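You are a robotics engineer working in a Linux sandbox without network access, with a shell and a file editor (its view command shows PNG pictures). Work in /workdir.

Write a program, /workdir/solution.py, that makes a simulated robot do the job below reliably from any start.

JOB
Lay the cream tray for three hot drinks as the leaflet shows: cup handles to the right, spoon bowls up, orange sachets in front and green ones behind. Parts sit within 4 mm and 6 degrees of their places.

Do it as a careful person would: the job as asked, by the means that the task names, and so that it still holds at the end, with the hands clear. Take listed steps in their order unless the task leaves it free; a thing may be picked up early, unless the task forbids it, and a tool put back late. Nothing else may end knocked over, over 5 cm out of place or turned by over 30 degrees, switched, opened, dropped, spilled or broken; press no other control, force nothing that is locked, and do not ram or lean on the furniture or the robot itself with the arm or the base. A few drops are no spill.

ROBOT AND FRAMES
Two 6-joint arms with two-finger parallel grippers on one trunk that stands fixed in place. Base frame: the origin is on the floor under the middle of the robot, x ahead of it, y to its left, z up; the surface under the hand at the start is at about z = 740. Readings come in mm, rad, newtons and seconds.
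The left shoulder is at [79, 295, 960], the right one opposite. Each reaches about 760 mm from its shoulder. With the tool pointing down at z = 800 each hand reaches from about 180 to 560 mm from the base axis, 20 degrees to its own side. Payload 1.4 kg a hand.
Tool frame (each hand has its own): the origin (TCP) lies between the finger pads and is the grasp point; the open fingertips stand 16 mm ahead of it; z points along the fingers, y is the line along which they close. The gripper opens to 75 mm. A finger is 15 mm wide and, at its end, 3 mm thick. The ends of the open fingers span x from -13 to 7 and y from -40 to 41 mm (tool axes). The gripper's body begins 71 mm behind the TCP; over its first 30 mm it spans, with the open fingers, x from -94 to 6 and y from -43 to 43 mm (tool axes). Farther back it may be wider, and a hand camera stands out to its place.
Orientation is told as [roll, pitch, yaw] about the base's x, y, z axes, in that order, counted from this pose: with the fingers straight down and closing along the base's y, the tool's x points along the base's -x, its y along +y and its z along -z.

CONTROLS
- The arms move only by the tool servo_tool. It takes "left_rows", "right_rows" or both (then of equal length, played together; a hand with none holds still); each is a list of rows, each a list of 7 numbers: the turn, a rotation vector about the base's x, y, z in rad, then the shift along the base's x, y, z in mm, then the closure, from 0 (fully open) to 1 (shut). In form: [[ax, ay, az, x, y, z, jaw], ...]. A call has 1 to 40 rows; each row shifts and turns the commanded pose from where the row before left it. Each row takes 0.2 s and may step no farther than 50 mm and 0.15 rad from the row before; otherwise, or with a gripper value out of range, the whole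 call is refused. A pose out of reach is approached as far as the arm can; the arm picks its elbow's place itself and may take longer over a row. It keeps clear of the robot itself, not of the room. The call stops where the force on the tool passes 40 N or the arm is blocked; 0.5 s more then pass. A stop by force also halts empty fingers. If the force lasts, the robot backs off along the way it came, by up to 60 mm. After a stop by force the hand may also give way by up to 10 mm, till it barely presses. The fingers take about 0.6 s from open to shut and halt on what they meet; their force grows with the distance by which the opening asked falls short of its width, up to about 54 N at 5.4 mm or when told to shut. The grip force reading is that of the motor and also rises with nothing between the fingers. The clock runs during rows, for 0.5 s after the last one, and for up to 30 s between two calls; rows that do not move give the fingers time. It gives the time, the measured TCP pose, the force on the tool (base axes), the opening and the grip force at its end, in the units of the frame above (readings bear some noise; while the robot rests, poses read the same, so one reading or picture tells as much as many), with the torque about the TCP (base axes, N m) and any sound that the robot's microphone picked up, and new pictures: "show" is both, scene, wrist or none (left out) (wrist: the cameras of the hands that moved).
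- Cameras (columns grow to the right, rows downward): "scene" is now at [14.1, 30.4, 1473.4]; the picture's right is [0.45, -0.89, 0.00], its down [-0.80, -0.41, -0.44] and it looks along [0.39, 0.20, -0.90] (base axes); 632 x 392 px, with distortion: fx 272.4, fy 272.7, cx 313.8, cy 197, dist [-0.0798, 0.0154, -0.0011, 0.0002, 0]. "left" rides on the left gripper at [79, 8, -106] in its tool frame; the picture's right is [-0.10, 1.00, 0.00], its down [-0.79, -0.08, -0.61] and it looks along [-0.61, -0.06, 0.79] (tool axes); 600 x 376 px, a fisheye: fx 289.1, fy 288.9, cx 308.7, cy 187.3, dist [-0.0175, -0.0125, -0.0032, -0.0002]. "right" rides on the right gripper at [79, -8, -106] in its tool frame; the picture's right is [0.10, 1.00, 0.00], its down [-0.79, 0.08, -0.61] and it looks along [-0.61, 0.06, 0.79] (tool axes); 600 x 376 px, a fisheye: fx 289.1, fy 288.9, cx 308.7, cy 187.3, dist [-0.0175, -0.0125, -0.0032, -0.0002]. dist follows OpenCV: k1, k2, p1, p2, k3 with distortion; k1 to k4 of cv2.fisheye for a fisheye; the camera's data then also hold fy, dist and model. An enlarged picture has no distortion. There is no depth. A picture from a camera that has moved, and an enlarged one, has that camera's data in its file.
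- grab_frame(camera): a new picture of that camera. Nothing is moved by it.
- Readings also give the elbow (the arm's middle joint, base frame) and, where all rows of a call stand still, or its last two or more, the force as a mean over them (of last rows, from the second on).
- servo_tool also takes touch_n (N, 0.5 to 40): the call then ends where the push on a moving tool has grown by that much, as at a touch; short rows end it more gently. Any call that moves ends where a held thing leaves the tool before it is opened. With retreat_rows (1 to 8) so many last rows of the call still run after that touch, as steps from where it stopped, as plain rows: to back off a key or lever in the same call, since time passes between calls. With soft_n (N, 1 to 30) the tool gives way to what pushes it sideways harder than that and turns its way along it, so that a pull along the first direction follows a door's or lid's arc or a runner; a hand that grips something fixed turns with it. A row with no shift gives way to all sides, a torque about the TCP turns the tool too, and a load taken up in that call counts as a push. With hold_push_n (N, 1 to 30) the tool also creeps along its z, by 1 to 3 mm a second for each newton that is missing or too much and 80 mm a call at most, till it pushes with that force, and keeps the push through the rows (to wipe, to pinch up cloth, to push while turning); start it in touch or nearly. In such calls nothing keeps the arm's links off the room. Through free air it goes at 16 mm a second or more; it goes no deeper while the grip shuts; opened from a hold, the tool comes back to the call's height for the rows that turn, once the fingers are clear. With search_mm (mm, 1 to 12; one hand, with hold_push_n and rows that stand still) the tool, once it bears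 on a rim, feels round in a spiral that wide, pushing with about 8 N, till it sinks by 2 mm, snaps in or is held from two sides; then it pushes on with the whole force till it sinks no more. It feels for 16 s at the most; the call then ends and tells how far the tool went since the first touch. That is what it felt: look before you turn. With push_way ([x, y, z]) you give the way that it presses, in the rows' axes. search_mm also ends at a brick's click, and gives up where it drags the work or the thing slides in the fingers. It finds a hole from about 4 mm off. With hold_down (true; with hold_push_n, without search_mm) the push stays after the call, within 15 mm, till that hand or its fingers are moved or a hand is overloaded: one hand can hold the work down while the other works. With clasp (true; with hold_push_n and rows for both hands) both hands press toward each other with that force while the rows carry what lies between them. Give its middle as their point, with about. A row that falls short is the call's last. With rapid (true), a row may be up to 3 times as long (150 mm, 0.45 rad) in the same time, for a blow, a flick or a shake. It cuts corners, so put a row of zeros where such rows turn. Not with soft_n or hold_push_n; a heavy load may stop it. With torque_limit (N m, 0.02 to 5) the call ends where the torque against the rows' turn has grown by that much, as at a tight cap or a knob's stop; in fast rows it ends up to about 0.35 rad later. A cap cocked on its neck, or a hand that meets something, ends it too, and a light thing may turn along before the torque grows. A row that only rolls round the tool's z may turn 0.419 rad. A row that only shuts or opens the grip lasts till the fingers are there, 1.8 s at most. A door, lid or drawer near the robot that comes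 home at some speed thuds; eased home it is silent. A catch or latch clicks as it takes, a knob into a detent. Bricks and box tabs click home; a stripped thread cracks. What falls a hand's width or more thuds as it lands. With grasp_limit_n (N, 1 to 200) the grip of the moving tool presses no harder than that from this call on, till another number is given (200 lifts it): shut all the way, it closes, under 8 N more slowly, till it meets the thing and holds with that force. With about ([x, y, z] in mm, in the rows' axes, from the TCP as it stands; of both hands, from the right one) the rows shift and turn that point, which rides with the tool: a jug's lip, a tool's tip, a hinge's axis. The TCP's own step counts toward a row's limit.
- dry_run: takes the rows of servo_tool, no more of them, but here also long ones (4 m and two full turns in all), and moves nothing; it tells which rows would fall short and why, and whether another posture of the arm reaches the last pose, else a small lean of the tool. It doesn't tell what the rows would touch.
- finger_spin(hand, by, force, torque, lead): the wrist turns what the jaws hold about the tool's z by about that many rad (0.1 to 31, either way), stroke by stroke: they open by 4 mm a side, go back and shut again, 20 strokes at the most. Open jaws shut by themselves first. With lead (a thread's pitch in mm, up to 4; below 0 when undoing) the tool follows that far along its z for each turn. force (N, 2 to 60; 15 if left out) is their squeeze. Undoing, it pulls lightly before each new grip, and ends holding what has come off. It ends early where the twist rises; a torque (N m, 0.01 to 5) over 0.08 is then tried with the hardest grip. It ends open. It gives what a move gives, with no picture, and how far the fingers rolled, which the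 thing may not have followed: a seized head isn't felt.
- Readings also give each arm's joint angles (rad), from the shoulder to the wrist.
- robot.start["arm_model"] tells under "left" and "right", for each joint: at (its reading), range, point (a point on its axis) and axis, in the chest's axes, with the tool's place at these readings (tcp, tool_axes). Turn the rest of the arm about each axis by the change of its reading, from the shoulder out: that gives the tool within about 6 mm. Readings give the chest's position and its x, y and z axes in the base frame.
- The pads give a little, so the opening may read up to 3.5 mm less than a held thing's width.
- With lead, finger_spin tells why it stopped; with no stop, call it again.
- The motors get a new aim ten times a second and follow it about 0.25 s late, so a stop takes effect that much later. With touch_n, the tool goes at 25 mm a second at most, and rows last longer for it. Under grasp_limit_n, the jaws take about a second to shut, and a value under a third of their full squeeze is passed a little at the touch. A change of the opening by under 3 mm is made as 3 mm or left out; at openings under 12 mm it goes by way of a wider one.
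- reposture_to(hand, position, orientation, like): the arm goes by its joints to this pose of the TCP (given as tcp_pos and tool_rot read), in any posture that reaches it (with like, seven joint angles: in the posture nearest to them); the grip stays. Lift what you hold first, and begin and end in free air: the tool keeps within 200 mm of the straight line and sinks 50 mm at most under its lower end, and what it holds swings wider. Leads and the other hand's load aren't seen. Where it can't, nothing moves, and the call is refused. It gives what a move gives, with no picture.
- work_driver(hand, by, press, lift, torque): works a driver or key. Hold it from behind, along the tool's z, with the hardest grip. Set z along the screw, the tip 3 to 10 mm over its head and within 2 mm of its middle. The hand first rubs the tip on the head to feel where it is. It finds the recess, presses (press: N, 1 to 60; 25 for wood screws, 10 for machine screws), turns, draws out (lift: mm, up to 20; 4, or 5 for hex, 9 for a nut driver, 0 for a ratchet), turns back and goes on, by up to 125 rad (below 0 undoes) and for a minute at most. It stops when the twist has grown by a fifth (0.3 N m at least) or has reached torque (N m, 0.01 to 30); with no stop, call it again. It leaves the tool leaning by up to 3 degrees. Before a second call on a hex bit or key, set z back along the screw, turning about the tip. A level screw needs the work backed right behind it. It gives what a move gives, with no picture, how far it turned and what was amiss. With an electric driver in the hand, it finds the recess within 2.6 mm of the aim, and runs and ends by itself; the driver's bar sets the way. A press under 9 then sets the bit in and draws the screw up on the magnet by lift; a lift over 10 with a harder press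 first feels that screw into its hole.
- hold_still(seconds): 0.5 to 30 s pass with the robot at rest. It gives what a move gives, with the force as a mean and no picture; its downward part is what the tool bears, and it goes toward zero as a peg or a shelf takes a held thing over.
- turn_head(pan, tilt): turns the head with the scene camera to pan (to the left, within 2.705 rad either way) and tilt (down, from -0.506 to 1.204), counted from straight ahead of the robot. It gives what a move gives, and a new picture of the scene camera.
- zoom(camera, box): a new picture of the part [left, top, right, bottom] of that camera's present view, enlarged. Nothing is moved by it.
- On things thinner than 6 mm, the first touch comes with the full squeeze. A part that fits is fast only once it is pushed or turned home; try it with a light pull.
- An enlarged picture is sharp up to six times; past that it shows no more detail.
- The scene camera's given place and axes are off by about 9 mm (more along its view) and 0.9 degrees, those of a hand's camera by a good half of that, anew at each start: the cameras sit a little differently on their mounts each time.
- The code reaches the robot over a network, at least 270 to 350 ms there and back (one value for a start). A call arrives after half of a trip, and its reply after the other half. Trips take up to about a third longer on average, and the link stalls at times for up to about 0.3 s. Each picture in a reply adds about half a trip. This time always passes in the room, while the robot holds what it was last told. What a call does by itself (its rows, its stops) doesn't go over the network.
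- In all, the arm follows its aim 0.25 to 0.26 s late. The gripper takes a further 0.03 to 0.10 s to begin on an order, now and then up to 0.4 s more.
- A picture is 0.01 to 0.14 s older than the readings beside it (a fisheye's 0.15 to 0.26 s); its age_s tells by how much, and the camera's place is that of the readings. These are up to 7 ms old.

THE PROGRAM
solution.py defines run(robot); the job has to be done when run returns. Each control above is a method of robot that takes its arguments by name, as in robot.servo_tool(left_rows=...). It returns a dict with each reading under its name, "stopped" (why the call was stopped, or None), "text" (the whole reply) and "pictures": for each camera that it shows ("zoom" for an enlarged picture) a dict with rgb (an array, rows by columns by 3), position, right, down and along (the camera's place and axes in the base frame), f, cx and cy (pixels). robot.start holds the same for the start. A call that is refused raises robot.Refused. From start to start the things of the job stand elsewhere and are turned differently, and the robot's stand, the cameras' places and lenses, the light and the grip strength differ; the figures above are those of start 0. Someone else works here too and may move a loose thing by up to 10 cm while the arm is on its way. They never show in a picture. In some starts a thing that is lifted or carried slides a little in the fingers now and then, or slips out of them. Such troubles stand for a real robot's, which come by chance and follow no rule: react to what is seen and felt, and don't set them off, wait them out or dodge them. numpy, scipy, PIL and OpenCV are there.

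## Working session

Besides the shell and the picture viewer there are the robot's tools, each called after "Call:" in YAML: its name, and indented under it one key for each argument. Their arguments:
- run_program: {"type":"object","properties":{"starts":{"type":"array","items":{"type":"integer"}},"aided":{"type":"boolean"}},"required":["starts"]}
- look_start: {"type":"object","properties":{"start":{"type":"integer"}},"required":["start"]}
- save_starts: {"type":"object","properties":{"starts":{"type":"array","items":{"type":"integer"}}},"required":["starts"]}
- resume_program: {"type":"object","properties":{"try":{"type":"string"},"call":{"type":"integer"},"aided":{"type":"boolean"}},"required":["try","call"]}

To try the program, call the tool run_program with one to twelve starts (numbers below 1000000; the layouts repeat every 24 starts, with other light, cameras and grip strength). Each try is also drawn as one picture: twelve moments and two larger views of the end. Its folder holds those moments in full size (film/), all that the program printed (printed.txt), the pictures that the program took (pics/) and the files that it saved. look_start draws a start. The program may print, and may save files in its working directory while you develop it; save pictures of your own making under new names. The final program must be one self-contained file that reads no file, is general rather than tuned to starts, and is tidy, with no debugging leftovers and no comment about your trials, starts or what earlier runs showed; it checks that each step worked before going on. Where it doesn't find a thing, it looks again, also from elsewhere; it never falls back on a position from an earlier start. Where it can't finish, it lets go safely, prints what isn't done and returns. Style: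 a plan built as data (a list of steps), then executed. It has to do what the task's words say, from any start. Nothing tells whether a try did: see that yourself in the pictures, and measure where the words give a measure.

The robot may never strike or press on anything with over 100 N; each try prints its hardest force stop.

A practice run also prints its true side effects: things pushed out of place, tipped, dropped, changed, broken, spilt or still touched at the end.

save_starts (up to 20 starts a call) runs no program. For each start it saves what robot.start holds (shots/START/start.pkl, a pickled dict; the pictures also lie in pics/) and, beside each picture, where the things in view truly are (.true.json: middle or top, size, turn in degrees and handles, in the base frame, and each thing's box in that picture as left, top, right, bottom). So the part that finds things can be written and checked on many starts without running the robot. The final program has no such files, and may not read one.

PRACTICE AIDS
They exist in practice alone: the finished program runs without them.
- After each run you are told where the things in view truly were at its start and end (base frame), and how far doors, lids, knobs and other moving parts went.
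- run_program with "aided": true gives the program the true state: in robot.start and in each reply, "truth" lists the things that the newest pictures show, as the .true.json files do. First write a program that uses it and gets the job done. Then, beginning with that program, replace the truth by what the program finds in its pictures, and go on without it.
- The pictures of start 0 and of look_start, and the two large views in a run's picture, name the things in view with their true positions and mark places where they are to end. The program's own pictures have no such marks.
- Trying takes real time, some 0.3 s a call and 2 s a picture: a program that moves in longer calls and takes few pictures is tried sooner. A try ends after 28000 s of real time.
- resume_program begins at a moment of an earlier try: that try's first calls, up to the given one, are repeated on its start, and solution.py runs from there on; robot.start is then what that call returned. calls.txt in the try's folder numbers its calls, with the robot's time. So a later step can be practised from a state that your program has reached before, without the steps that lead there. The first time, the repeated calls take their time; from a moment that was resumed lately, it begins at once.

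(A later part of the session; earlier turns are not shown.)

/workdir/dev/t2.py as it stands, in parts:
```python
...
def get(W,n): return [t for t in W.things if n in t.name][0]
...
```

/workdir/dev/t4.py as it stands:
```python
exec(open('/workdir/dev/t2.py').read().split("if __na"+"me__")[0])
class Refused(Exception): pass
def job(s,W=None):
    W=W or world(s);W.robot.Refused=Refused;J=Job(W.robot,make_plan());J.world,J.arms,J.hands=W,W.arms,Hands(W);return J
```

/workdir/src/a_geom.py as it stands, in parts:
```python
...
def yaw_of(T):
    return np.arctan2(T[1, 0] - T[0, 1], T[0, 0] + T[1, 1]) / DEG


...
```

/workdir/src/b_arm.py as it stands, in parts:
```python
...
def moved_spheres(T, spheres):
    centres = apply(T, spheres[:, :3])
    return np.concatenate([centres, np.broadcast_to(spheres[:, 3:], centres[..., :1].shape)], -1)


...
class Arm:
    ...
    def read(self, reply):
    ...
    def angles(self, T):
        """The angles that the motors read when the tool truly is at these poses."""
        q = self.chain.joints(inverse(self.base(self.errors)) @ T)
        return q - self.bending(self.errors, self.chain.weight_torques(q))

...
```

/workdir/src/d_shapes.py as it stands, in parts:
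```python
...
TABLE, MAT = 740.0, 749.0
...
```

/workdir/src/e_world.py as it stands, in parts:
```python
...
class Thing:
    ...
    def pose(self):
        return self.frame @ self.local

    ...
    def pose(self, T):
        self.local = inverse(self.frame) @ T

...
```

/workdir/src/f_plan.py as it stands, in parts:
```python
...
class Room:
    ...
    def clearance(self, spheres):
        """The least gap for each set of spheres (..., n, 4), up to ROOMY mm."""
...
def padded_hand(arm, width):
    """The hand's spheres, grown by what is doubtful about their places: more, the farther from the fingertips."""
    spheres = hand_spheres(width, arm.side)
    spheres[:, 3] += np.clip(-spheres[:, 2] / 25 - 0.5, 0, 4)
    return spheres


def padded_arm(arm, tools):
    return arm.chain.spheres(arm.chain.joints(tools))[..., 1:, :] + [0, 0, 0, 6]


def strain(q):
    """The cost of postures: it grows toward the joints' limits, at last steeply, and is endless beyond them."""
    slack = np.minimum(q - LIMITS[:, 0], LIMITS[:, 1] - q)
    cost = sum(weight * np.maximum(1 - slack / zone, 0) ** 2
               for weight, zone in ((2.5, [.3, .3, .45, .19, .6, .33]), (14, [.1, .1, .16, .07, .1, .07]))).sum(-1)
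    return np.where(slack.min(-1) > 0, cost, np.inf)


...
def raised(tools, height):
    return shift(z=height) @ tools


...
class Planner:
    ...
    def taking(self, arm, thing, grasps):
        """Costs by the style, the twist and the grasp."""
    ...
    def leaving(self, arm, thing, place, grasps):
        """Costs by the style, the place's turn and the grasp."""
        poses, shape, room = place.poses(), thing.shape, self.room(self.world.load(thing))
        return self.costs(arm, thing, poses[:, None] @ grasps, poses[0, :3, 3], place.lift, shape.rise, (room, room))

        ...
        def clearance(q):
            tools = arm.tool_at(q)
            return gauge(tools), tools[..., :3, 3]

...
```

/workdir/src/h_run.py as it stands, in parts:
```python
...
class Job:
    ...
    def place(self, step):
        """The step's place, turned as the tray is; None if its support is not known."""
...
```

```bash
cd /workdir; cat src/a_geom.py src/b_arm.py; cat dev/tail.py dev/r_a.py dev/build.sh dev/all.sh
```

```text
from collections import Counter, defaultdict
from contextlib import suppress
from dataclasses import dataclass, replace
from functools import cache
from heapq import heappop, heappush
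from itertools import product

import cv2
import numpy as np
from scipy.linalg import block_diag
from scipy.ndimage import maximum_filter
from scipy.spatial.distance import cdist
from scipy.spatial.transform import Rotation

# ------------------------------------------------------------------ geometry
# Poses are 4 x 4 matrices, lengths are in mm.

X, Y, Z = np.eye(3)
DEG = np.pi / 180


def unit(v):
    v = np.asarray(v, float)
    return v / np.maximum(np.linalg.norm(v, axis=-1, keepdims=True), 1e-9)


def pose(position=(0, 0, 0), rotation=None):
    T = np.zeros(np.shape(position)[:-1] + (4, 4)) + np.eye(4)
    T[..., :3, 3] = position
    if rotation is not None:
        T[..., :3, :3] = rotation
    return T


def rotvec_matrix(v):
    return cv2.Rodrigues(np.asarray(v, float))[0]


def rotvec(R):
    return Rotation.from_matrix(R[:3, :3]).as_rotvec()


def shift(x=0.0, y=0.0, z=0.0):
    return pose((x, y, z))


def turn(axis, degrees):
    return pose(rotation=rotvec_matrix(axis * degrees * DEG))


def inverse(T):
    return pose(-T[:3, :3].T @ T[:3, 3], T[:3, :3].T)


def apply(T, points):
    points = np.asarray(points, float)
    return points @ np.swapaxes(T[..., :3, :3], -1, -2) + (T[..., None, :3, 3] if points.ndim > 1 else T[..., :3, 3])


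def nudged(T, delta):
    """T shifted by delta[:3] (mm) and turned about its own origin by delta[3:] (degrees), in outer axes."""
    return pose(T[:3, 3] + delta[:3], rotvec_matrix(np.asarray(delta[3:]) * DEG) @ T[:3, :3])


def difference(A, B):
    """The delta for which nudged(B, delta) is A."""
    return np.r_[A[:3, 3] - B[:3, 3], rotvec(A[:3, :3] @ B[:3, :3].T) / DEG]


def yaw_of(T):
    return np.arctan2(T[1, 0] - T[0, 1], T[0, 0] + T[1, 1]) / DEG


def tilt_of(T):
    return np.arccos(np.clip(T[2, 2], -1, 1)) / DEG


def wrap(degrees, period=360.0):
    return (degrees + period / 2) % period - period / 2


def upright(x, y, z, yaw=0.0):
    return shift(x, y, z) @ turn(Z, yaw)


def norm(v):
    return float(np.linalg.norm(v))

def note(*words):
    pass

def record(*things):
    pass


# ------------------------------------------------------------------ arm kinematics

DOWN = pose(rotation=np.diag([-1.0, 1.0, -1.0]))
# The joints' ranges for commands, and the narrower ones for plans.
# The elbow is kept bent: near its straight pose, friction reads as a large force.
RANGES = np.array([[-2.5, 2.5], [-1.5, 2.04], [0.48, 3.03], [-1.525, 1.525], [0.2, 2.94], [-2.045, 2.045]])
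LIMITS = RANGES + np.outer([0.1, 0.05, 0.08, 0.025, 0.1, 0.035], [1, -1])
UPPER_ARM, FOREARM, FOREARM_BEND, WRIST_LINK = 264.0, np.hypot(60, 245), np.arctan2(60, 245), 74.0
WRIST_IN_TOOL = np.array([-44.0, 0.0, -166.3])

LINK_MASSES = ((1, (80, 0, 1090), 1.2), (2, (50, 0, 1350), 1.0), (3, (0, 0, 1520), 0.45), (4, (20, -10, 1543), 0.4),
               (5, (25, -80, 1543), 0.7))
ARM_SPHERES = {0: [(70, 0, 930, 55)],
               1: [(80, 0, z, 48) for z in range(970, 1230, 42)],
               2: [(70, 0, 1240, 52), (25, 0, 1280, 45)] + [(20, 0, z, 40) for z in range(1315, 1480, 38)],
               3: [(-5, 0, 1505, 36), (-35, 0, 1543, 38)],
               4: [(20, 0, 1543, 38)]}


def hand_spheres(width, side):
    """Spheres (x, y, z, radius) that fill the gripper and its camera, in the tool frame."""
    balls = []
    for z, back, thickness in ((14, -6, 3), (9, -10, 4), (3, -15, 5.2), (-4, -21, 6.2), (-12, -29, 7.6), (-21, -37, 11),
                               (-31, -46, 15), (-42, -62, 20), (-56, -92, 23.5)):
        r = thickness / 2
        for x in np.linspace(back + r, 6.3 - r, int(np.ceil((6.3 - back) / max(5, thickness))) + (z < -25)):
            balls += [(x, s * (width / 2 + r), z, r) for s in (1, -1)]
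    balls += [(x, y, -76, 15) for x in np.linspace(-82, -7, 5) for y in np.linspace(-29, 29, 4)]
    balls += [(-44, 0, z, 31) for z in (-103, -130)] + [(-82, 0, -98, 16)]
    balls += [(x, 0, -119, 11) for x in range(-5, 70, 16)] + [(83, 8 * side, -119, 24)]
    return np.array(balls, float)


def moved_spheres(T, spheres):
    centres = apply(T, spheres[:, :3])
    return np.concatenate([centres, np.broadcast_to(spheres[:, 3:], centres[..., :1].shape)], -1)


class Chain:
    """Forward and closed-form inverse kinematics of one arm; side is 1 for the left one, -1 for the right."""

    def __init__(self, side):
        self.side = side
        self.points = np.array([[60, 0, 919], [80, 0, 960], [80, 0, 1224], [20, 0, 1469], [20, 0, 1543],
                                [20, 0, 1543]]) + 300.0 * side * Y
        self.axes = np.array([-side * Z, Y, Y, Y, -side * X, Y])
        self.generators = [np.cross(np.eye(3), axis) for axis in self.axes]
        self.rest = pose((64, 133.7 * side, 1543), np.array([X, -side * Z, side * Y]))

    def links(self, q):
        """The motion of each link from its place at zero angles, for angles (..., 6)."""
        T, moves = np.eye(4), []
        for i, (point, K) in enumerate(zip(self.points, self.generators)):
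            angle = np.asarray(q)[..., i, None, None]
            R = np.eye(3) + np.sin(angle) * K + (1 - np.cos(angle)) * (K @ K)
            T = T @ pose(point - R @ point, R)
            moves.append(T)
        return moves

    def tool(self, q):
        return self.links(q)[-1] @ self.rest

    def spheres(self, q):
        """Spheres (x, y, z, radius) that fill the arm up to the wrist."""
        moves = self.links(q)
        return np.concatenate([moved_spheres(moves[link], np.array(balls, float) + [0, 300 * self.side, 0, 0])
                               for link, balls in ARM_SPHERES.items()], -2)

    def weight_torques(self, q):
        moves, torques = self.links(q), np.zeros(np.shape(q))
        for link, centre, mass in LINK_MASSES:
            at = apply(moves[link], np.multiply(centre, [1, self.side, 1]) + 300 * self.side * Y)
            for j in range(1, link + 1):
                lever, axis = (at - apply(moves[j], self.points[j])) / 1000, moves[j][..., :3, :3] @ self.axes[j]
                torques[..., j] += 9.81 * mass * (axis[..., 1] * lever[..., 0] - axis[..., 0] * lever[..., 1])
        return torques

    def joints(self, T):
        """Joint angles for tool poses (..., 4, 4); for one out of reach, those that come nearest."""
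        R, s = T[..., :3, :3], self.side
        wrist = T[..., :3, 3] + R @ WRIST_IN_TOOL - [60, 300 * s, 960]
        heading = np.arctan2(wrist[..., 1], wrist[..., 0])
        out = np.stack([np.cos(heading), np.sin(heading), 0 * heading], -1)
        across = np.cross(Z, out)
        z = R[..., 2]
        z_out = (z * out).sum(-1)
        pitch = np.arctan2(z_out, z[..., 2]) % (2 * np.pi)
        yaw = np.arctan2(np.hypot(z_out, z[..., 2]), -s * (z * across).sum(-1))
        r = (wrist * out).sum(-1) - 20 - WRIST_LINK * np.sin(pitch)
        h = wrist[..., 2] - WRIST_LINK * np.cos(pitch)
        span = np.hypot(r, h)
        cosine = (span ** 2 - UPPER_ARM ** 2 - FOREARM ** 2) / (2 * UPPER_ARM * FOREARM)
        bend = np.arccos(np.clip(cosine, -1, np.cos(RANGES[2, 0] - FOREARM_BEND)))
        shoulder = np.arctan2(r, h) - np.arctan2(FOREARM * np.sin(bend), UPPER_ARM + FOREARM * np.cos(bend))
        elbow = bend + FOREARM_BEND
        x0 = np.cos(pitch)[..., None] * out - np.sin(pitch)[..., None] * Z
        roll = -s * np.arctan2((R[..., 0] * np.cross(z, x0)).sum(-1), (R[..., 0] * x0).sum(-1))
        return np.stack([-s * heading, shoulder, elbow, pitch - shoulder - elbow, yaw, roll], -1)


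# The readings come from the motors. What lies between them and the true hand is estimated from the hand camera:
# joint offsets, place of the arm's base, camera mount, sag under weight, backlash, and a rest that fades with motion.
OFFSET, BASE, MOUNT, SAG, BACKLASH, REST = (slice(6 * i, 6 * i + 6) for i in range(6))
ERROR_MEAN = np.r_[np.zeros(18), 0, 0.02, 0.09, 0.35, 0.3, 0, -.09, -.05, 0, -.05, -.11, -.12, np.zeros(6)]
REST_SPREAD = np.array([0.7, 0.7, 0.6, 0.12, 0.12, 0.14])
ERROR_SPREAD = np.r_[1.0, 1.2, 1.2, 2.5, 2.0, 2.5, 12, 12, 5, 0.6, 0.7, 0.8, 5, 5, 5, 0.2, 0.15, 0.2,
                     1e-3, 0.05, 0.08, 0.25, 0.4, 0.1, np.full(6, 0.04), REST_SPREAD]
FULL_OPENING = 75.0
PARKED = {"left": np.array([-1.7, .25, 1.55, 1.34, 1.57, 0]), "right": np.array([-1.2, .25, 1.55, 1.34, 1.57, 0])}


class Trouble(Exception):
    """Something did not go as planned."""


class NoWay(Trouble):
    """An arm cannot get to where it should."""


class Arm:
    """One arm: its readings, the estimate of where its hand truly is, and its motions."""

    def __init__(self, robot, name):
        self.robot, self.name = robot, name
        self.side = 1 if name == "left" else -1
        self.chain = Chain(self.side)
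        s = self.side
        self.drawn_mount = pose((79.5, 8 * s, -106), Rotation.from_matrix(
            np.array([[-.098 * s, .995, 0], [-.788, -.078 * s, -.611], [-.608, -.06 * s, .792]]).T).as_matrix())
        self.errors, self.covariance = ERROR_MEAN.copy(), np.diag(ERROR_SPREAD ** 2)
        self.q, self.play = None, np.zeros(6)
        self.held = self.held_width = self.grip = self.first_grip = None
        self.read(robot.start)
        self.command = self.reading.copy()
        self.closure = float(np.clip(1 - self.width / FULL_OPENING, 0, 1))

    def read(self, reply):
        name = self.name
        rotation = Rotation.from_euler("xyz", reply[name + "_tool_rot"]).as_matrix()
        self.reading = pose(reply[name + "_tcp_pos"], rotation) @ DOWN
        self.width = float(reply[name + "_grip_width"])
        self.force = np.array(reply[name + "_wrist_force"], float)
        q = np.delete(np.array(reply[name + "_joint angles"], float), 2)
        if self.q is not None:
            self.play = np.clip(self.play + (q - self.q) / 0.004, -1, 1)
            keep = np.ones(len(self.errors))
            keep[REST] = np.exp(-norm(q - self.q) / 0.6)
            self.errors *= keep
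            self.covariance *= np.outer(keep, keep)
            self.covariance[REST, REST] += np.diag((1 - keep[REST] ** 2) * REST_SPREAD ** 2)
        self.q = q
        self.update()

    def update(self):
        self.tool = self.true_pose(self.errors, self.chain.weight_torques(self.q))
        if self.held:
            self.held.pose = self.tool @ self.grip

    def base(self, errors):
        foot = shift(60, 300 * self.side, 960)
        return nudged(foot, errors[BASE]) @ inverse(foot)

    def bending(self, errors, torques):
        return DEG * (errors[OFFSET] + errors[SAG] * torques + errors[BACKLASH] * self.play)

    def true_pose(self, errors, torques):
        T = self.base(errors) @ self.chain.tool(self.q + self.bending(errors, torques))
        return nudged(T @ inverse(self.chain.tool(self.q)) @ self.reading, errors[REST])

    def angles(self, T):
        """The angles that the motors read when the tool truly is at these poses."""
        q = self.chain.joints(inverse(self.base(self.errors)) @ T)
        return q - self.bending(self.errors, self.chain.weight_torques(q))

    def tool_at(self, q):
        return self.base(self.errors) @ self.chain.tool(q + self.bending(self.errors, self.chain.weight_torques(q)))

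    @property
    def mount(self):
        return nudged(self.drawn_mount, self.errors[MOUNT])

    @property
    def parked(self):
        return norm(self.q - PARKED[self.name]) < 0.2

    def spheres(self, tool=None):
        """Spheres that fill the arm and the hand as they stand."""
        tool = self.tool if tool is None else tool
        return np.vstack([self.chain.spheres(self.chain.joints(tool)),
                          moved_spheres(tool, hand_spheres(self.width, self.side))])

    def as_read(self, target):
        """The pose that the motors read when the tool truly is at the target."""
        return self.chain.tool(self.angles(nudged(target, -self.errors[REST])))

    def camera_belief(self):
        """The camera's estimated pose, and how it depends on the error parameters."""
        torques = self.chain.weight_torques(self.q)

        def camera(e):
            return self.true_pose(e, torques) @ nudged(self.drawn_mount, e[MOUNT])
        C = camera(self.errors)
        steps = 0.01 * np.eye(len(self.errors))
        return C, np.array([difference(camera(self.errors + d), C) / 0.01 for d in steps]).T

    def learn(self, jacobian, mean, covariance):
        """Take in what a fit found about a quantity that depends on the error parameters as the jacobian tells."""
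        before = jacobian @ self.covariance @ jacobian.T
        gain = self.covariance @ jacobian.T @ np.linalg.inv(before)
        self.errors = self.errors + gain @ mean
        self.covariance = self.covariance - gain @ (before - covariance) @ gain.T
        self.update()

    def check_grip(self):
        """Fingers that have shut farther than the held thing allows have lost it."""
        if self.held and self.closure == 1 and self.width < self.held_width - max(1.7, self.held_width / 6):
            thing, self.held = self.held, None
            thing.lose()
            self.command = self.reading.copy()
            raise Trouble(f"the {thing.name} slipped from the {self.name} hand")

    def play_rows(self, commands, rest=1, **options):
        """Lead the commanded pose through these poses, one row each."""
        commands = list(commands)
        commands += [commands[-1] if commands else self.command] * rest
        for first in range(0, len(commands), 40):
            rows = []
            for T in commands[first:first + 40]:
                d = difference(T, self.command)
                rows.append([float(v) for v in (*d[3:] * DEG, *d[:3], self.closure)])
                self.command = T
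            reply = self.robot.servo_tool(**{self.name + "_rows": rows}, **options)
            self.read(reply)
            self.check_grip()
            short = [v for k, v in reply.items() if k.startswith(self.name + " hand") and isinstance(v, str)]
            if reply["stopped"] or short:
                self.command = self.reading.copy()
                raise Trouble(f"the {self.name} arm stopped: {reply['stopped'] or short[0]}")
        return reply

    def follow(self, poses, pace, rest=1, **options):
        """Lead the commanded pose along these poses at up to pace mm a row, easing in and out."""
        postures = np.clip(self.chain.joints(np.array([self.command, *poses])), *RANGES.T)
        poses = [self.command, *self.chain.tool(postures[1:])]
        gaps = [difference(b, a) for a, b in zip(poses, poses[1:])]
        turns = np.abs(np.diff(postures, axis=0)).max(1)
        lengths = [max(norm(d[:3]), 6 * norm(d[3:]), 200 * a, 1e-6) for d, a in zip(gaps, turns)]
        marks, speeds = np.r_[0, np.cumsum(lengths)], np.zeros(0)
        while speeds.sum() * pace < marks[-1]:
            rising = np.arange(len(speeds) + 1) + 1
            speeds = np.minimum(1, np.minimum(rising, rising[::-1]) / 3)
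        commands = []
        for s in np.cumsum(speeds) / speeds.sum() * marks[-1]:
            i = min(np.searchsorted(marks, s) - 1, len(gaps) - 1)
            commands.append(nudged(poses[i], gaps[i] * (s - marks[i]) / lengths[i]))
        self.play_rows(commands, rest, **options)

    def swing(self, postures):
        """Go through these angles of the motors, all joints together."""
        postures = [self.chain.joints(self.command), *postures]
        postures = np.vstack([np.linspace(a, b, 13)[1:] for a, b in zip(postures, postures[1:])])
        self.follow(self.chain.tool(postures), 24.0 if self.held else 36.0)

    def miss(self, target, point=(0, 0, 0)):
        """What this point of the tool still lacks of its place when the tool is at the target."""
        return difference(target @ shift(*point), self.tool @ shift(*point))

    def step(self, target, pace=10.0):
        """The soft joints trail their command: move and turn it on by what the tool still lacks of the target."""
        self.follow([nudged(self.command, difference(self.as_read(target), self.as_read(self.tool)))], pace)

    def creep(self, target, start, end, stride, point=(0, 0, 0), gain=(0.6, 0.6, 0.6)):
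        """Follow target(s) from start to end in short steps, each of which makes up for part of the point's miss.

        The turn is left alone: the wrist's joints stick and slip when they are told to make small moves.
        """
        marks = np.linspace(start, end, max(int(np.ceil(abs(end - start) / stride)), 1) + 1)
        for a, b in zip(marks, marks[1:]):
            move = difference(target(b), target(a)) + np.r_[gain * self.miss(target(a), point)[:3], 0, 0, 0]
            self.follow([nudged(self.command, move)], max(6.0, stride))

    def settle(self, target, point=(0, 0, 0), within=0.7):
        for _ in range(4):
            if norm(self.miss(target, point)[:3] * [1, 1, 0.5]) > within:
                self.creep(lambda _: target, 0, 0, 1, point)

    def open_to(self, width, rise=0.0):
        self.closure = float(np.clip(1 - width / FULL_OPENING, 0, 1))
        if abs(self.width - width) > 2:
            self.play_rows([self.command, shift(z=rise) @ self.command], 1)

    def squeeze(self, newtons):
        self.closure = 1.0
        self.play_rows([], 5, grasp_limit_n=newtons)



import pickle, time, traceback, sys
np.set_printoptions(precision=1, suppress=True, linewidth=200, floatmode="fixed")
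REC, DEV = [], dict(log=sys.stdout, truth={}, calls=0, clock=0, doubts=[], out=[], job=None, forces=[])
def say(*w): print(*[round(x, 2) if isinstance(x, float) else x for x in w], file=DEV["log"])
def fmt(v): return " ".join("%.1f" % x for x in v)
def short(t): return t.name[0] + t.name.split()[-1][:3]
def true_local(thing):
    """true pose of the thing's box centre in the true tray frame: x y z yaw tilt"""
    T = DEV["truth"].get("list") or []
    tr = [x for x in T if "tray" in x["name"]]
    if not tr or not DEV["job"]: return ""
    F = inverse(upright(*tr[0]["centre"][:2], 749, tr[0]["yaw"] + 90)); mine = apply(inverse(DEV["job"].world.tray.pose), thing.middle)
    c = [x for x in T if thing.name in x["name"]]
    if not c: return ""
    x = min(c, key=lambda x: norm(apply(F, x["centre"]) - mine))
    return "TRUE " + fmt([*apply(F, x["centre"]), x["yaw"] - tr[0]["yaw"], x["tilt"]])
def believed(thing):
    T = inverse(DEV["job"].world.tray.pose) @ thing.pose
    return "mine " + fmt([*apply(T, thing.shape.middle), yaw_of(T), tilt_of(T)])
def note(*words):
    k = words[0]
    if k == "doubt":
        DEV["doubts"].append(words[1:]); return
    if DEV["doubts"]:
        say("doubts", *[f"{n[0]}{n.split()[-1][:3]} {q:.2f}/{s:.0f}" for n, q, s in DEV["doubts"] if q < 0.62]); DEV["doubts"].clear()
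    if k == "look":
        _, arm, fit, things, n = words
        say(f"L{len(REC)+1:03d}{'!'*(n-1)} c{DEV['calls']} cam[{fmt(fit.x[:6])}]", *[f"{short(t)} {fit.support(t):.2f}/{fit.seen(t):.0f} [{fmt(d)}]" for t, d in zip(things, fit.x[6:].reshape(-1, 6))],
            *[f"tray {fit.support(t):.2f}/{fit.seen(t):.0f}" for t in fit.tally if t.name == "tray"])
    elif k == "job": DEV["job"] = words[1]
    elif k == "end": dump(words[1], "end")
    elif k == "measure":
        _, t, fit, att = words; i = 1; say(f"measure L{len(REC)+1:03d}", t.name, f"{fit.support(t):.2f}/{fit.seen(t):.0f} #{[a[1] for a in att].index(fit)} {att[0][0]:.2f}", believed(t), true_local(t))
    elif k == "placed":
        _, place, t = words; e = place.error(t); say("placed", t.name, "%.1f/%.1f" % e, believed(t), true_local(t)); DEV["out"].append("%s %.1f/%.1f" % (short(t), *e))
    elif k == "  lower":
        s = words[-1].support
        say(*words[:-1], *([believed(s), true_local(s)] if s.shape is HOLDER else []))
    elif k == "=====":
        if len(REC) and not DEV.get("surveyed"): DEV["surveyed"] = 1; dump(DEV["job"], "survey")
        say(*words, "call", DEV["calls"], "clock", DEV["clock"], "cpu", round(time.process_time()))
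    elif k.startswith("TROUBLE"):
        tb = traceback.extract_tb(words[1].__traceback__)
        say(k, repr(words[1]), "call", DEV["calls"], *[f"{f.name}:{f.lineno}" for f in tb]); DEV["out"].append(f"<{words[1]}>")
    elif k not in ("sighting", "purple", "green", "orange") or DEV.get("surveyed"):
        say(*words)
        if k in ("MOVED", "FOUND"): DEV["out"].append(f"<{k} {words[1]} {words[2] if k == 'FOUND' else ''}>")
def record(world, view, extra, loose, poses):
    old = [t.local for t in loose]
    for t, T in sorted(zip(loose, poses), key=lambda e: e[0].level): t.pose = T
    ims = []
    for v in [view, *extra]:
        im = np.ascontiguousarray((255 * (v.rgb[..., ::-1] / 255) ** .75).astype(np.uint8))
        im = cv2.resize(im, None, fx=1.5, fy=1.5, interpolation=cv2.INTER_CUBIC)
        for t in loose:
            e = world.outline(v, t)
            if len(e) == 0: continue
            uv, n = edge_pixels(v, e.moved(t.pose)); gap, st = find_edges(v, uv, n, e.kind, 1.5)
            for u, g, k in zip(uv, gap, st):
                cv2.circle(im, tuple(np.round(((u + .5) * 1.5 - .5) * 16).astype(int)), 16, (255, 0, 255) if abs(g) < 1 and k > .02 else (0, 255, 255), -1, cv2.LINE_AA, 4)
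        ims.append(im)
    for t, T in zip(loose, old): t.local = T
    REC.append(0)
    for k, im in enumerate(ims): cv2.imwrite(f"look{len(REC):03d}{'abcd'[k]}.jpg", im, [cv2.IMWRITE_JPEG_QUALITY, 88])
def dump(job, name):
    W = job.world; np.save("forces.npy", np.array(DEV["forces"]))
    if W.scene is None: return
    pickle.dump(dict(things=[(t.name, type(t.shape).__name__, t.colour, t.pose, t.covariance) for t in W.things], scene=W.scene.pose, whites={(k.name if k else None): v for k, v in W.whites.items()},
                     supports=[W.things.index(t.support) if t.support else None for t in W.things],
                     arms=[(a.errors, a.covariance, a.q) for a in W.arms]), open(name + ".pkl", "wb"))
class Spy:
    def __init__(self, robot): self.robot, self.start, self.Refused = robot, robot.start, robot.Refused
    def __getattr__(self, name):
        def call(**k):
            DEV["calls"] += 1
            r = getattr(self.robot, name)(**k)
            if r.get("truth") and any("tray" in x["name"] for x in r["truth"]): DEV["truth"]["list"] = r["truth"]
            DEV["clock"] = r.get("clock", DEV["clock"])
            for h in ("left", "right"):
                if name == "servo_tool" and h + "_rows" in k:
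                    q = r[h + "_joint angles"]; DEV["forces"].append((DEV["calls"], h == "left", *q, *r[h + "_wrist_force"]))
            extra = [l for l in r.get("text", "").splitlines() if any(w in l.lower() for w in ("sound", "heard", "thud", "click"))]
            if extra: say("  SOUND", DEV["calls"], *extra)
            return r
        return call

real_run = run
def run(robot):
    global make_plan
    DEV["log"] = open("log.txt", "w", buffering=1)
    if "ONLY" in globals():
        full = make_plan(); make_plan = lambda: [s for s in full if any(w in s.name for w in ONLY)]
    try:
        real_run(Spy(robot))
    except Exception:
        traceback.print_exc(file=DEV["log"]); print("CRASH", traceback.format_exc()[-400:])
    print("; ".join(DEV["out"]), "calls", DEV["calls"], "clock", DEV["clock"])
#!/bin/bash
# build.sh runfile 'python prelude'
cd /workdir; (cat src/*.py dev/tail.py; echo "$2"; cat dev/$1) > solution.py; python3 -m py_compile solution.py && python3 -m pyflakes solution.py 2>/dev/null | grep -v redefinition | head
#!/bin/bash
# all.sh script first
cd /workdir; f=${2:-0}; (TRUE=1 python3 dev/$1 $(seq $f $((f+11))) > /tmp/a.txt 2>&1 &  TRUE=1 python3 dev/$1 $(seq $((f+12)) $((f+23))) > /tmp/b.txt 2>&1; wait); cat /tmp/a.txt /tmp/b.txt | cut -c1-260
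```

```bash
cd /workdir; cat dev/smoke.py dev/t2.py dev/lib.py; ls dev
```

```text
exec(open('/workdir/dev/t4.py').read())
import traceback
def kin(J):
    F=J.world.robot;F.cmd={a.name:a.reading.copy() for a in J.arms};F.state=dict(F.start);F.hold=5;F.calls=0;F.rows=0;F.worst=[9,0]
    def servo_tool(left_rows=None,right_rows=None,**k):
        F.calls+=1
        for a,rows in zip(J.arms,(left_rows,right_rows)):
            if not rows: continue
            assert len(rows)<=40;F.rows+=len(rows)
            for r in rows:
                assert norm(r[3:6])<=50 and norm(r[:3])<=.15 and 0<=r[6]<=1,r
                F.cmd[a.name]=nudged(F.cmd[a.name],[*r[3:6],*np.array(r[:3])/DEG])
                q=a.chain.joints(F.cmd[a.name])
                F.worst=[min(F.worst[0],q[2]),max(F.worst[1],q[3])]
                if norm(difference(a.chain.tool(q),F.cmd[a.name]))>.5 or (q<RANGES[:,0]-.01).any() or (q>RANGES[:,1]+.01).any(): print('OUT OF REACH',a.name,q)
            T=F.cmd[a.name];n=a.name;F.state[n+'_tcp_pos']=T[:3,3];F.state[n+'_tool_rot']=Rotation.from_matrix((T@DOWN)[:3,:3]).as_euler('xyz')
            F.state[n+'_joint angles']=np.insert(q,2,0);F.state[n+'_grip_width']=(F.hold if 'grasp_limit_n' in k else F.state[n+'_grip_width']) if r[6]==1 else 75*(1-r[6])
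        return dict(F.state,stopped=None)
    F.servo_tool=servo_tool;J.world.look=lambda *a,**k:[];J.world.zoom=lambda *a:None;take=J.hands.take
    def take2(arm,thing,*a): F.hold=thing.shape.width;return take(arm,thing,*a)
    J.hands.take=take2;J.review=lambda *a,**k:None;J.survey=lambda:None;J.world.measure=lambda *a:None
    for a in J.arms: a.swing([PARKED[a.name]])
if __name__=='__main__':
  for s in map(int,sys.argv[1:]):
    J=job(s%24)
    if s>=24:
        rng=np.random.default_rng(s)
        for a in J.arms:
            e=a.errors;e[OFFSET]=rng.normal(size=6)*[.4,.25,.4,2.2,1.6,1.9]
            if s//24<3: e[3]=(-4.5,4.5)[s//24-1]
            e[6:9]=(a.chain.tool(a.q)-a.chain.tool(a.q+DEG*e[OFFSET]))[:3,3]+rng.normal(size=3)*[2,2,1];e[10]=-.35;a.update()
    kin(J);t0=time.time();out=[]
    def note(*a):
        if os.environ.get('V'): print(*a)
        if a[0]=='  released' and a[1]<4: out.append('rel')
        if a[0].startswith('TROUBLE'): out.append(f'<{a[1]!r} @{[f.name for f in traceback.extract_tb(a[1].__traceback__)]}>')
        if a[0]=='route' and (a[2]>(20 if a[5] or not a[4] else 9) or not a[4] and a[1]=='spoon'): out.append(f'{a[1][0]}{a[1].split()[-1][:3]}{a[2]:.0f}{a[3][0]}{"" if a[4] else ">"}{"H"*a[5]}')
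    if os.environ.get('W'): J.plan=[st for st in J.plan if any(w in st.name for w in os.environ['W'].split(','))]
    try: J.work()
    except Trouble as e: out.append(f'STOP {e}')
    print(s,s%24,J.world.tray.pose[:2,3].round().astype(int),J.world.robot.calls,np.array(J.world.robot.worst),*out,flush=True)
exec(open('/workdir/dev/lib.py').read())
def world(s):
    F=FakeScene(s);W=World(F,[Arm(F,'left'),Arm(F,'right')]);things,cam=pickle.load(open(f'/workdir/dev/cache/w{s}.pkl','rb'))
    W.scene=View(F.L['scene'],cam);SH={type(x).__name__:x for x in (TRAY,BOX,FULL_BOX,STAND,LEAFLET,SACHET,SPOON,HOLDER,JAR,LID,SAUCER,CUP)}
    for n,sh,c,T in things: t=Thing(n,SH[sh],c);t.put(T,(.8,.8,.5,.5,.5,1));W.things.append(t)
    W.tray=W.things[0];W.balance(W.scene);tr=F.truth[0];W.TT=W.tray.pose@inverse(upright(*tr['centre'][:2],749,tr['yaw']+90))
    if os.environ.get('TRUE'):
        M=inverse(W.TT)
        for t in W.things: t.pose=M@t.pose
    for t in W.things:
        if t.shape.flat: t.put(t.pose,(.8,.8,.2,.5,.5,1),get(W,'box' if t.shape is SACHET else 'stand'))
    return W
def load(path,s=0):
    D=pickle.load(open(glob.glob(f'/workdir/runs/{path}')[0],'rb'));F=FakeScene(s);W=World(F,[Arm(F,'left'),Arm(F,'right')]);W.scene=View(F.L['scene'],D['scene'])
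    SH={type(x).__name__:x for x in (TRAY,BOX,FULL_BOX,STAND,LEAFLET,SACHET,SPOON,HOLDER,JAR,LID,SAUCER,CUP)}
    W.things=[Thing(n,SH[sh],c,T,C) for n,sh,c,T,C in D['things']];W.tray=W.things[0]
    for t,k in sorted(zip(W.things,D.get('supports',[])),key=lambda e:e[1] or 0):
        if k is not None: T=t.pose;t.support=W.things[k];t.pose=T
    W.whites={None:D['whites'][None]}
    for a,(e,C,q) in zip(W.arms,D['arms']): a.errors,a.covariance,a.q=e,C,q;a.reading=a.chain.tool(q);a.update()
    return W
def get(W,n): return [t for t in W.things if n in t.name][0]
def true_pose(W,n,sh):
    x=[x for x in W.robot.truth if n in x['name']][0];return W.TT@upright(*x['centre'],x['yaw']+(90 if sh is HOLDER else 0))@shift(*-sh.middle-(12*X if sh is CUP else 0))
if __name__=='__main__':
    ims=[]
    W=world(4);t=get(W,'box');v=W.close_up(t);ims.append(draw(W,v,[t],1.4,crop=(t.middle,250)));ims.append(draw(W,v,[x for x in W.things if 'sachet' in x.name],1.4,crop=(t.middle,250)))
    t=get(W,'stand');v=W.close_up(t);ims.append(draw(W,v,[t]+[x for x in W.things if 'spoon' in x.name],1.5,crop=(t.middle+[0,0,30],250)))
    W=world(11);t=get(W,'red saucer');t.pose=true_pose(W,'red saucer',SAUCER);v=W.close_up(t);ims.append(draw(W,v,[t],1.7,crop=(t.middle,250)))
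    t=get(W,'holder');t.pose=true_pose(W,'holder',HOLDER);v=W.close_up(t);ims.append(draw(W,v,[t],2,crop=(t.middle,250)))
    W=world(17);t=get(W,'holder');v=W.close_up(t);ims.append(draw(W,v,[t],2,crop=(t.middle,250)))
    grid(ims,3)
import pickle,glob,os,sys,time
os.environ.setdefault('OMP_NUM_THREADS','1');os.environ.setdefault('OPENBLAS_NUM_THREADS','1')
for f in sorted(glob.glob('/workdir/src/*.py')): exec(compile(open(f).read(),f,'exec'))
exec(open('/workdir/dev/fake.py').read())
np.set_printoptions(precision=2,suppress=True,linewidth=170)
def draw(W,view,things,s=1.0,gamma=.7,crop=None):
    im=cv2.resize((255*(view.rgb[...,::-1]/255)**gamma).astype(np.uint8),None,fx=s,fy=s,interpolation=cv2.INTER_CUBIC)
    for t in things:
        e=W.outline(view,t)
        if len(e)==0: continue
        uv,n=edge_pixels(view,e.moved(t.pose));gap,st=find_edges(view,uv,n,e.kind,1.5)
        for u,g,k in zip(uv,gap,st): cv2.circle(im,tuple(np.round(((u+.5)*s-.5)*16).astype(int)),16,(255,0,255) if abs(g)<1 and k>.02 else (0,255,255),-1,cv2.LINE_AA,4)
    if crop is not None:
        c=(view.pixels(crop[0])*s).astype(int);r=crop[1];im=np.pad(im,((r,r),(r,r),(0,0)));c=np.clip(c,0,[im.shape[1]-2*r,im.shape[0]-2*r]);im=im[c[1]:c[1]+2*r,c[0]:c[0]+2*r]
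    return im
def grid(ims,cols,out='/workdir/m.png'):
    H=max(i.shape[0] for i in ims);W=max(i.shape[1] for i in ims)
    M=np.zeros((H*((len(ims)+cols-1)//cols),W*cols,3),np.uint8)
    for k,i in enumerate(ims): M[k//cols*H:k//cols*H+i.shape[0],k%cols*W:k%cols*W+i.shape[1]]=i
    cv2.imwrite(out,M)
import json
def pic(path):
    d=json.load(open(path[:-4]+'.json'));d['rgb']=cv2.imread(path)[...,::-1];return d
S.pkl
all.sh
armfit.py
base0.py
build.sh
cache
campos.pkl
crop.py
e.py
ed.py
errs.pkl
fake.py
fingercal.py
hs.sh
kin0.py
lib.py
mkerrs.py
mm.py
pp.py
r_a.py
r_p.py
r_trk.py
s2.py
shape.py
smoke.py
ss.py
t.py
t1.py
t10.py
t11.py
t12.py
t13.py
t14.py
t15.py
t16.py
t17.py
t18.py
t19.py
t2.py
t20.py
t21.py
t22.py
t3.py
t4.py
t5.py
t6.py
t7.py
t8.py
t9.py
tail.py
traycal.py
x_geo.py
x_leaf.py
x_sur.py
x_trk.py
x_tube.py
```

```bash
cd /workdir; time W=jar,lid dev/all.sh smoke.py 0; cat dev/t4.py; cat src/c_view.py | head -120
```

```text
0 0 [420 270] 122 [1.05 1.34]
1 1 [466 186] 121 [0.86 1.34]
2 2 [420 220] 123 [0.93 1.36]
3 3 [420 220] 123 [0.99 1.34]
4 4 [470 170] 122 [0.84 1.34]
5 5 [416 235] 122 [0.69 1.34]
6 6 [420 170] 121 [0.98 1.34]
7 7 [416 301] 120 [0.81 1.34]
8 8 [412 152] 124 [0.8  1.34]
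9 9 [420 220] 124 [0.99 1.34]
10 10 [470 170] 123 [0.84 1.34]
11 11 [420 170] 123 [0.97 1.34]
12 12 [470 170] 122 [0.84 1.34]
13 13 [470 120] 122 [0.79 1.34]
14 14 [470 141] 123 [0.85 1.34]
15 15 [420 270] 122 [0.73 1.34]
16 16 [418 208] 122 [0.62 1.34]
17 17 [420 270] 122 [1.07 1.34]
18 18 [420 120] 125 [0.78 1.35]
19 19 [468 241] 121 [0.85 1.34]
20 20 [420 170] 123 [0.94 1.34]
21 21 [420 270] 122 [0.9  1.34]
Traceback (most recent call last):
  File "/workdir/dev/smoke.py", line 39, in <module>
    try: J.work()
         ~~~~~~^^
  File "/workdir/src/h_run.py", line 256, in work
    if not self.attempt(self.carry_out, step):
           ~~~~~~~~~~~~^^^^^^^^^^^^^^^^^^^^^^
  File "/workdir/src/h_run.py", line 212, in attempt
    action(*arguments)
    ~~~~~~^^^^^^^^^^^^
  File "/workdir/src/h_run.py", line 190, in carry_out
    hands, move = self.hands, self.next_move(riders[-1] if len(riders) > 1 else step)
                              ~~~~~~~~~~~~~~^^^^^^^^^^^^^^^^^^^^^^^^^^^^^^^^^^^^^^^^^
  File "/workdir/src/h_run.py", line 181, in next_move
    self.hands.look_about(move.thing)
    ~~~~~~~~~~~~~~~~~~~~~^^^^^^^^^^^^
  File "/workdir/src/g_skills.py", line 56, in look_about
    view = self.view_from_above(arm, np.array([*spot, MAT]), 5, roll, ROOMY + 25)
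  File "/workdir/src/g_skills.py", line 34, in view_from_above
    return self.world.hand_view(arm)
           ~~~~~~~~~~~~~~~~~~~~^^^^^
  File "/workdir/src/e_world.py", line 375, in hand_view
    picture = arm.play_rows([], show="wrist")["pictures"][arm.name]
              ~~~~~~~~~~~~~~~~~~~~~~~~~~~~~~~~~~~~~~~~~~~^^^^^^^^^^
KeyError: 'right'
exec(open('/workdir/dev/t2.py').read().split("if __na"+"me__")[0])
class Refused(Exception): pass
def job(s,W=None):
    W=W or world(s);W.robot.Refused=Refused;J=Job(W.robot,make_plan());J.world,J.arms,J.hands=W,W.arms,Hands(W);return J

# ------------------------------------------------------------------ pictures and edge fitting

class View:
    """One picture with its lens, the pose of its camera, and the arm that carries the camera, if one does."""

    def __init__(self, picture, camera=None, arm=None):
        self.rgb = np.asarray(picture["rgb"], np.float32)
        self.height, self.width = self.rgb.shape[:2]
        axes = np.array([picture["right"], picture["down"], picture["along"]], float).T
        self.pose = pose(picture["position"], Rotation.from_matrix(axes).as_matrix()) if camera is None else camera
        self.arm, self.gradients = arm, {}
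        self.focal = np.array([picture["f"], picture.get("fy", picture["f"])], float)
        self.centre = np.array([picture["cx"], picture["cy"]], float) - 0.5
        self.fisheye = picture.get("model") == "fisheye"
        self.dist = np.asarray(picture.get("dist", np.zeros(5)), float)

    def project(self, P):
        """Camera coordinates to pixels; what lies out of the lens's field gets far-off pixels."""
        k, xy, z = self.dist, P[..., :2], P[..., 2:]
        if self.fisheye:
            r = np.maximum(np.hypot(xy[..., :1], xy[..., 1:]), 1e-9)
            t = np.minimum(np.arctan2(r, z), 1.5)
            t2 = t * t
            xy = xy / r * t * (1 + t2 * (k[0] + t2 * (k[1] + t2 * (k[2] + t2 * k[3]))))
        else:
            xy = xy / np.maximum(z, 1.0)
        if k.any() and not self.fisheye:
            r2 = np.minimum((xy * xy).sum(-1, keepdims=True), 3.0)
            x, y = xy[..., :1], xy[..., 1:]
            skew = np.concatenate([2 * k[2] * x * y + k[3] * (r2 + 2 * x * x),
                                   k[2] * (r2 + 2 * y * y) + 2 * k[3] * x * y], -1)
            xy = xy * (1 + r2 * (k[0] + r2 * k[1])) + skew
        return xy * self.focal + self.centre

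    def pixels(self, points):
        return self.project(apply(inverse(self.pose), points))

    def rays(self, pixels):
        """Pixels to unit directions in camera coordinates."""
        pixels = np.asarray(pixels, float)
        guess = (pixels - self.centre) / self.focal
        for _ in range(12):
            r = np.maximum(np.linalg.norm(guess, axis=-1, keepdims=True), 1e-9)
            d = (np.concatenate([guess / r * np.sin(r), np.cos(r)], -1) if self.fisheye
                 else np.concatenate([guess, np.ones_like(r)], -1))
            guess = guess + (pixels - self.project(100 * d)) / self.focal
        return unit(d)

    def sample(self, pixels, image=None):
        uv = np.asarray(pixels, np.float32)
        flat = uv.reshape(-1, 2)
        padded = np.pad(flat, ((0, -len(flat) % 256), (0, 0))).reshape(-1, 256, 2)
        out = cv2.remap(self.rgb if image is None else image, padded, None, cv2.INTER_LINEAR,
                        borderMode=cv2.BORDER_REPLICATE)
        return out.reshape(-1, *out.shape[2:])[:len(flat)].reshape(*uv.shape[:-1], *out.shape[2:])

    def gradient(self, kind, blur):
        """For each pixel the way in which an edge of this kind would face outward; its length tends to 1."""
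        if (kind, blur) not in self.gradients:
            image = cv2.GaussianBlur(self.rgb, (0, 0), blur) + 10
            light = image.sum(-1, keepdims=True)
            if kind in (ANY, WHITE):
                planes = np.log(image) / 2
            elif kind in (DARK, BLACK, BRIGHT):
                planes = np.log(light) / (-2 if kind == BRIGHT else 2)
            else:
                planes = -(image @ HUES[kind])[..., None] / light
            g = np.stack(np.gradient(planes, axis=(1, 0)), -1) * 3 * blur
            length = np.linalg.norm(g, axis=-1, keepdims=True)
            strongest = length.argmax(2)[:, :, None]
            self.gradients[kind, blur] = np.take_along_axis(g / (0.05 + length), strongest, 2)[:, :, 0].astype(np.float32)
        return self.gradients[kind, blur]

    def shows(self, pixels, border=3):
        u, v = pixels[..., 0], pixels[..., 1]
        inside = (u >= border) & (u < self.width - border) & (v >= border) & (v < self.height - border)
        return inside & (np.hypot(u - self.centre[0], v - self.centre[1]) < self.focal[0]) if self.fisheye else inside


# What changes across an edge, from its inner to its outer side: anything, the brightness, or the thing's colour.
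ANY, DARK, BRIGHT, WHITE, BLACK, RED, GREEN, BLUE, YELLOW, ORANGE, PURPLE = range(11)
COLOURS = {"white": WHITE, "black": BLACK, "red": RED, "green": GREEN, "blue": BLUE, "yellow": YELLOW,
           "orange": ORANGE, "purple": PURPLE}
HUES = np.array([[0, 0, 0]] * 5 + [[1, -.5, -.5], [-.35, 1, -.65], [-.9, -.1, 1], [.75, .25, -1], [1, -.15, -.85],
                                   [.15, -1, .85]], np.float32)


def colour_share(rgb, kind):
    """The share of these samples, which are scaled so that white is about 1, that show the colour."""
    light = rgb.mean(-1)
    chroma = (rgb - light[..., None]) / (3 * light[..., None] + 0.15)
    strength = np.linalg.norm(chroma, axis=-1)
    if kind == WHITE:
        return np.mean((strength < 0.06) & (light > 0.2), -1)
    if kind == BLACK:
        return np.mean((strength < 0.06) & (light < 0.33), -1)
    return np.mean((strength > 0.05) & (chroma @ unit(HUES[kind]) > 0.85 * strength), -1)


@dataclass
class Edges:
    """Points on a model's edges, with their tangents, outward directions, kinds and weights."""
    at: np.ndarray
    along: np.ndarray
    out: np.ndarray
    kind: np.ndarray
    weight: np.ndarray

    @staticmethod
    def of(at, along, out, kind, weight=1.0):
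        n = len(at)
        return Edges(at, np.broadcast_to(along, (n, 3)), np.broadcast_to(out, (n, 3)),
                     np.broadcast_to(kind, n), np.broadcast_to(weight, n).astype(float))

    @staticmethod
    def join(parts):
        return Edges(*(np.concatenate([getattr(p, name) for p in parts]) for name in Edges.__annotations__))

    def __len__(self):
real	0m37.086s
user	1m6.567s
sys	0m1.423s
```

```bash
cd /workdir; cat > dev/t23.py <<'E'
exec(open('/workdir/dev/t4.py').read())
for s in map(int,sys.argv[1:]):
    J=job(s);W=J.world;P=J.hands.planner
    for n in ('white jar','yellow jar','white lid','yellow lid'):
        t=get(W,n)
        c=[P.taking(a,t,t.shape.grasps).min((0,1)) for a in W.arms]
        st=[x for x in J.plan if x.name==n][0];pl=J.place(st)
        l=[P.leaving(a,t,pl,t.shape.grasps).min((0,1)) for a in W.arms]
        print(s,n,t.pose[:3,3],[round(x.min(),1) for x in c],[round(x.min(),1) for x in l],[round((x+y).min(),1) for x,y in zip(c,l)])
E
TRUE=1 python3 dev/t23.py 22 23; V=1 W=jar,lid TRUE=1 python3 dev/smoke.py 22 2>&1 | grep -E "route|=====|TROUB"
```

```text
22 white jar [589.64 643.89 742.31] [np.float64(1.7), np.float64(inf)] [np.float64(0.7), np.float64(1.3)] [np.float64(3.0), np.float64(inf)]
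22 yellow jar [ 663.5  -141.02  741.23] [np.float64(inf), np.float64(inf)] [np.float64(0.9), np.float64(0.7)] [np.float64(inf), np.float64(inf)]
22 white lid [289.47 154.56 747.23] [np.float64(0.0), np.float64(0.1)] [np.float64(2.0), np.float64(inf)] [np.float64(3.3), np.float64(inf)]
22 yellow lid [286.39 -21.25 747.04] [np.float64(0.0), np.float64(0.0)] [np.float64(inf), np.float64(inf)] [np.float64(inf), np.float64(inf)]
23 white jar [297.44 664.49 748.49] [np.float64(0.0), np.float64(inf)] [np.float64(0.0), np.float64(2.0)] [np.float64(0.0), np.float64(inf)]
23 yellow jar [ 440.   -303.58  740.74] [np.float64(9.0), np.float64(0.0)] [np.float64(0.4), np.float64(1.3)] [np.float64(11.9), np.float64(2.6)]
23 white lid [258.33 334.61 746.59] [np.float64(0.0), np.float64(inf)] [np.float64(0.0), np.float64(inf)] [np.float64(0.0), np.float64(inf)]
23 yellow lid [291.53 122.4  746.5 ] [np.float64(0.0), np.float64(0.0)] [np.float64(inf), np.float64(0.0)] [np.float64(inf), np.float64(0.0)]
===== white jar 1
route white jar 3.0 left True False
===== yellow jar 1
```

```bash
cd /workdir; cat > dev/t23.py <<'E'
exec(open('/workdir/dev/t4.py').read())
J=job(22);W=J.world;P=J.hands.planner;a=W.arms[1]
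for t in W.things: print(t.name,t.pose[:3,3],round(yaw_of(t.pose)))
t=get(W,'yellow jar');G=t.shape.grasps
tools=t.pose@G
for h in (0,35):
    s=strain(a.angles(raised(tools,h)));print(h,np.isfinite(s).sum())
s=np.maximum(strain(a.angles(tools)),strain(a.angles(raised(tools,38))))
room=P.room([t],TABLE);g=room.clearance(moved_spheres(tools,padded_hand(a,18)));g2=room.clearance(padded_arm(a,tools))
for i in np.argsort(s)[:25]: print(i,round(s[i],1),round(np.degrees(np.arccos(-tools[i,2,2]))),g[i].round(1),g2[i].round(1),a.angles(tools[i]))
E
TRUE=1 python3 dev/t23.py
```

```text
tray [470. 133. 749.] 0
box [ 547.74 -178.66  748.95] 0
green sachet [ 520.87 -143.84  753.05] 0
purple sachet [ 520.84 -213.78  752.99] 0
orange sachet [ 548.16 -143.86  753.05] 0
green sachet [ 548.12 -213.76  752.98] 0
purple sachet [ 575.11 -143.83  753.  ] 0
orange sachet [ 575.07 -213.73  752.94] 0
stand [ 535.23 -298.61  748.95] 0
spoon [ 492.39 -299.39  752.97] 0
spoon [ 534.36 -299.41  752.93] 0
spoon [ 576.56 -299.13  752.91] 0
red cup [ 410.84 -142.22  748.68] 59
green cup [ 305.92 -252.74  748.17] -15
blue cup [ 305.83 -139.84  748.14] 10
red saucer [381.18 605.12 742.54] 2
green saucer [533.68 421.36 750.34] 1
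blue saucer [371.82 420.16 750.94] 1
holder [613.04 535.43 751.03] 33
yellow jar [ 663.5  -141.02  741.23] 1
white jar [589.64 643.89 742.31] 1
yellow lid [286.39 -21.25 747.04] 1
white lid [289.47 154.56 747.23] 1
leaflet [654.59 144.15 740.06] -2
0 39
35 39
537 0.0 50 -30.0 20.0 [ 0.19  1.02  1.22  0.1   1.11 -0.42]
536 0.0 50 -24.3 20.0 [ 0.24  0.99  1.31 -0.03  1.34 -0.19]
535 0.0 50 -27.1 20.0 [ 0.3   1.    1.3  -0.05  1.58  0.01]
534 0.0 50 -25.0 20.0 [0.34 1.04 1.2  0.03 1.81 0.22]
257 0.0 50 -22.1 20.0 [0.31 1.01 1.25 0.07 1.98 0.38]
258 0.0 50 -24.9 20.0 [ 0.26  0.99  1.31 -0.04  1.75  0.16]
259 0.0 50 -22.7 20.0 [ 0.2   1.    1.29 -0.04  1.51 -0.05]
256 0.0 50 -12.1 20.0 [0.36 1.09 1.07 0.3  2.18 0.64]
260 0.0 50 -25.5 20.0 [ 0.16  1.06  1.17  0.06  1.27 -0.25]
283 0.0 60 -34.8 20.0 [ 0.2   0.97  1.49 -0.39  1.5  -0.04]
284 0.0 60 -34.3 20.0 [ 0.14  1.02  1.39 -0.3   1.22 -0.2 ]
285 0.0 60 -15.2 13.2 [ 0.1   1.1   1.19 -0.1   0.97 -0.4 ]
282 0.0 60 -34.6 20.0 [ 0.27  0.96  1.51 -0.39  1.78  0.13]
281 0.0 60 -34.4 20.0 [ 0.33  0.98  1.45 -0.28  2.06  0.32]
558 0.0 60 -34.4 20.0 [ 0.36  1.    1.42 -0.33  1.86  0.18]
557 0.0 60 -12.9 20.0 [ 0.41  1.08  1.24 -0.15  2.12  0.36]
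560 0.0 60 -34.8 20.0 [ 0.23  0.97  1.51 -0.38  1.29 -0.16]
559 0.0 60 -34.6 20.0 [ 0.3   0.97  1.5  -0.4   1.58  0.01]
561 0.0 60 -34.9 20.0 [ 0.17  1.    1.42 -0.24  1.02 -0.35]
538 0.0 50 -12.1 20.0 [ 0.15  1.11  1.02  0.37  0.91 -0.7 ]
533 0.0 50 -5.0 20.0 [0.38 1.13 1.   0.22 2.03 0.44]
280 0.0 60 -19.0 20.0 [ 0.39  1.05  1.27 -0.03  2.31  0.56]
234 0.1 40 -25.0 20.0 [0.25 1.09 1.   0.34 1.71 0.18]
512 0.1 40 -21.3 20.0 [ 0.26  1.09  1.    0.35  1.38 -0.22]
562 0.1 60 -15.5 17.1 [ 0.11  1.07  1.22  0.04  0.78 -0.61]
```

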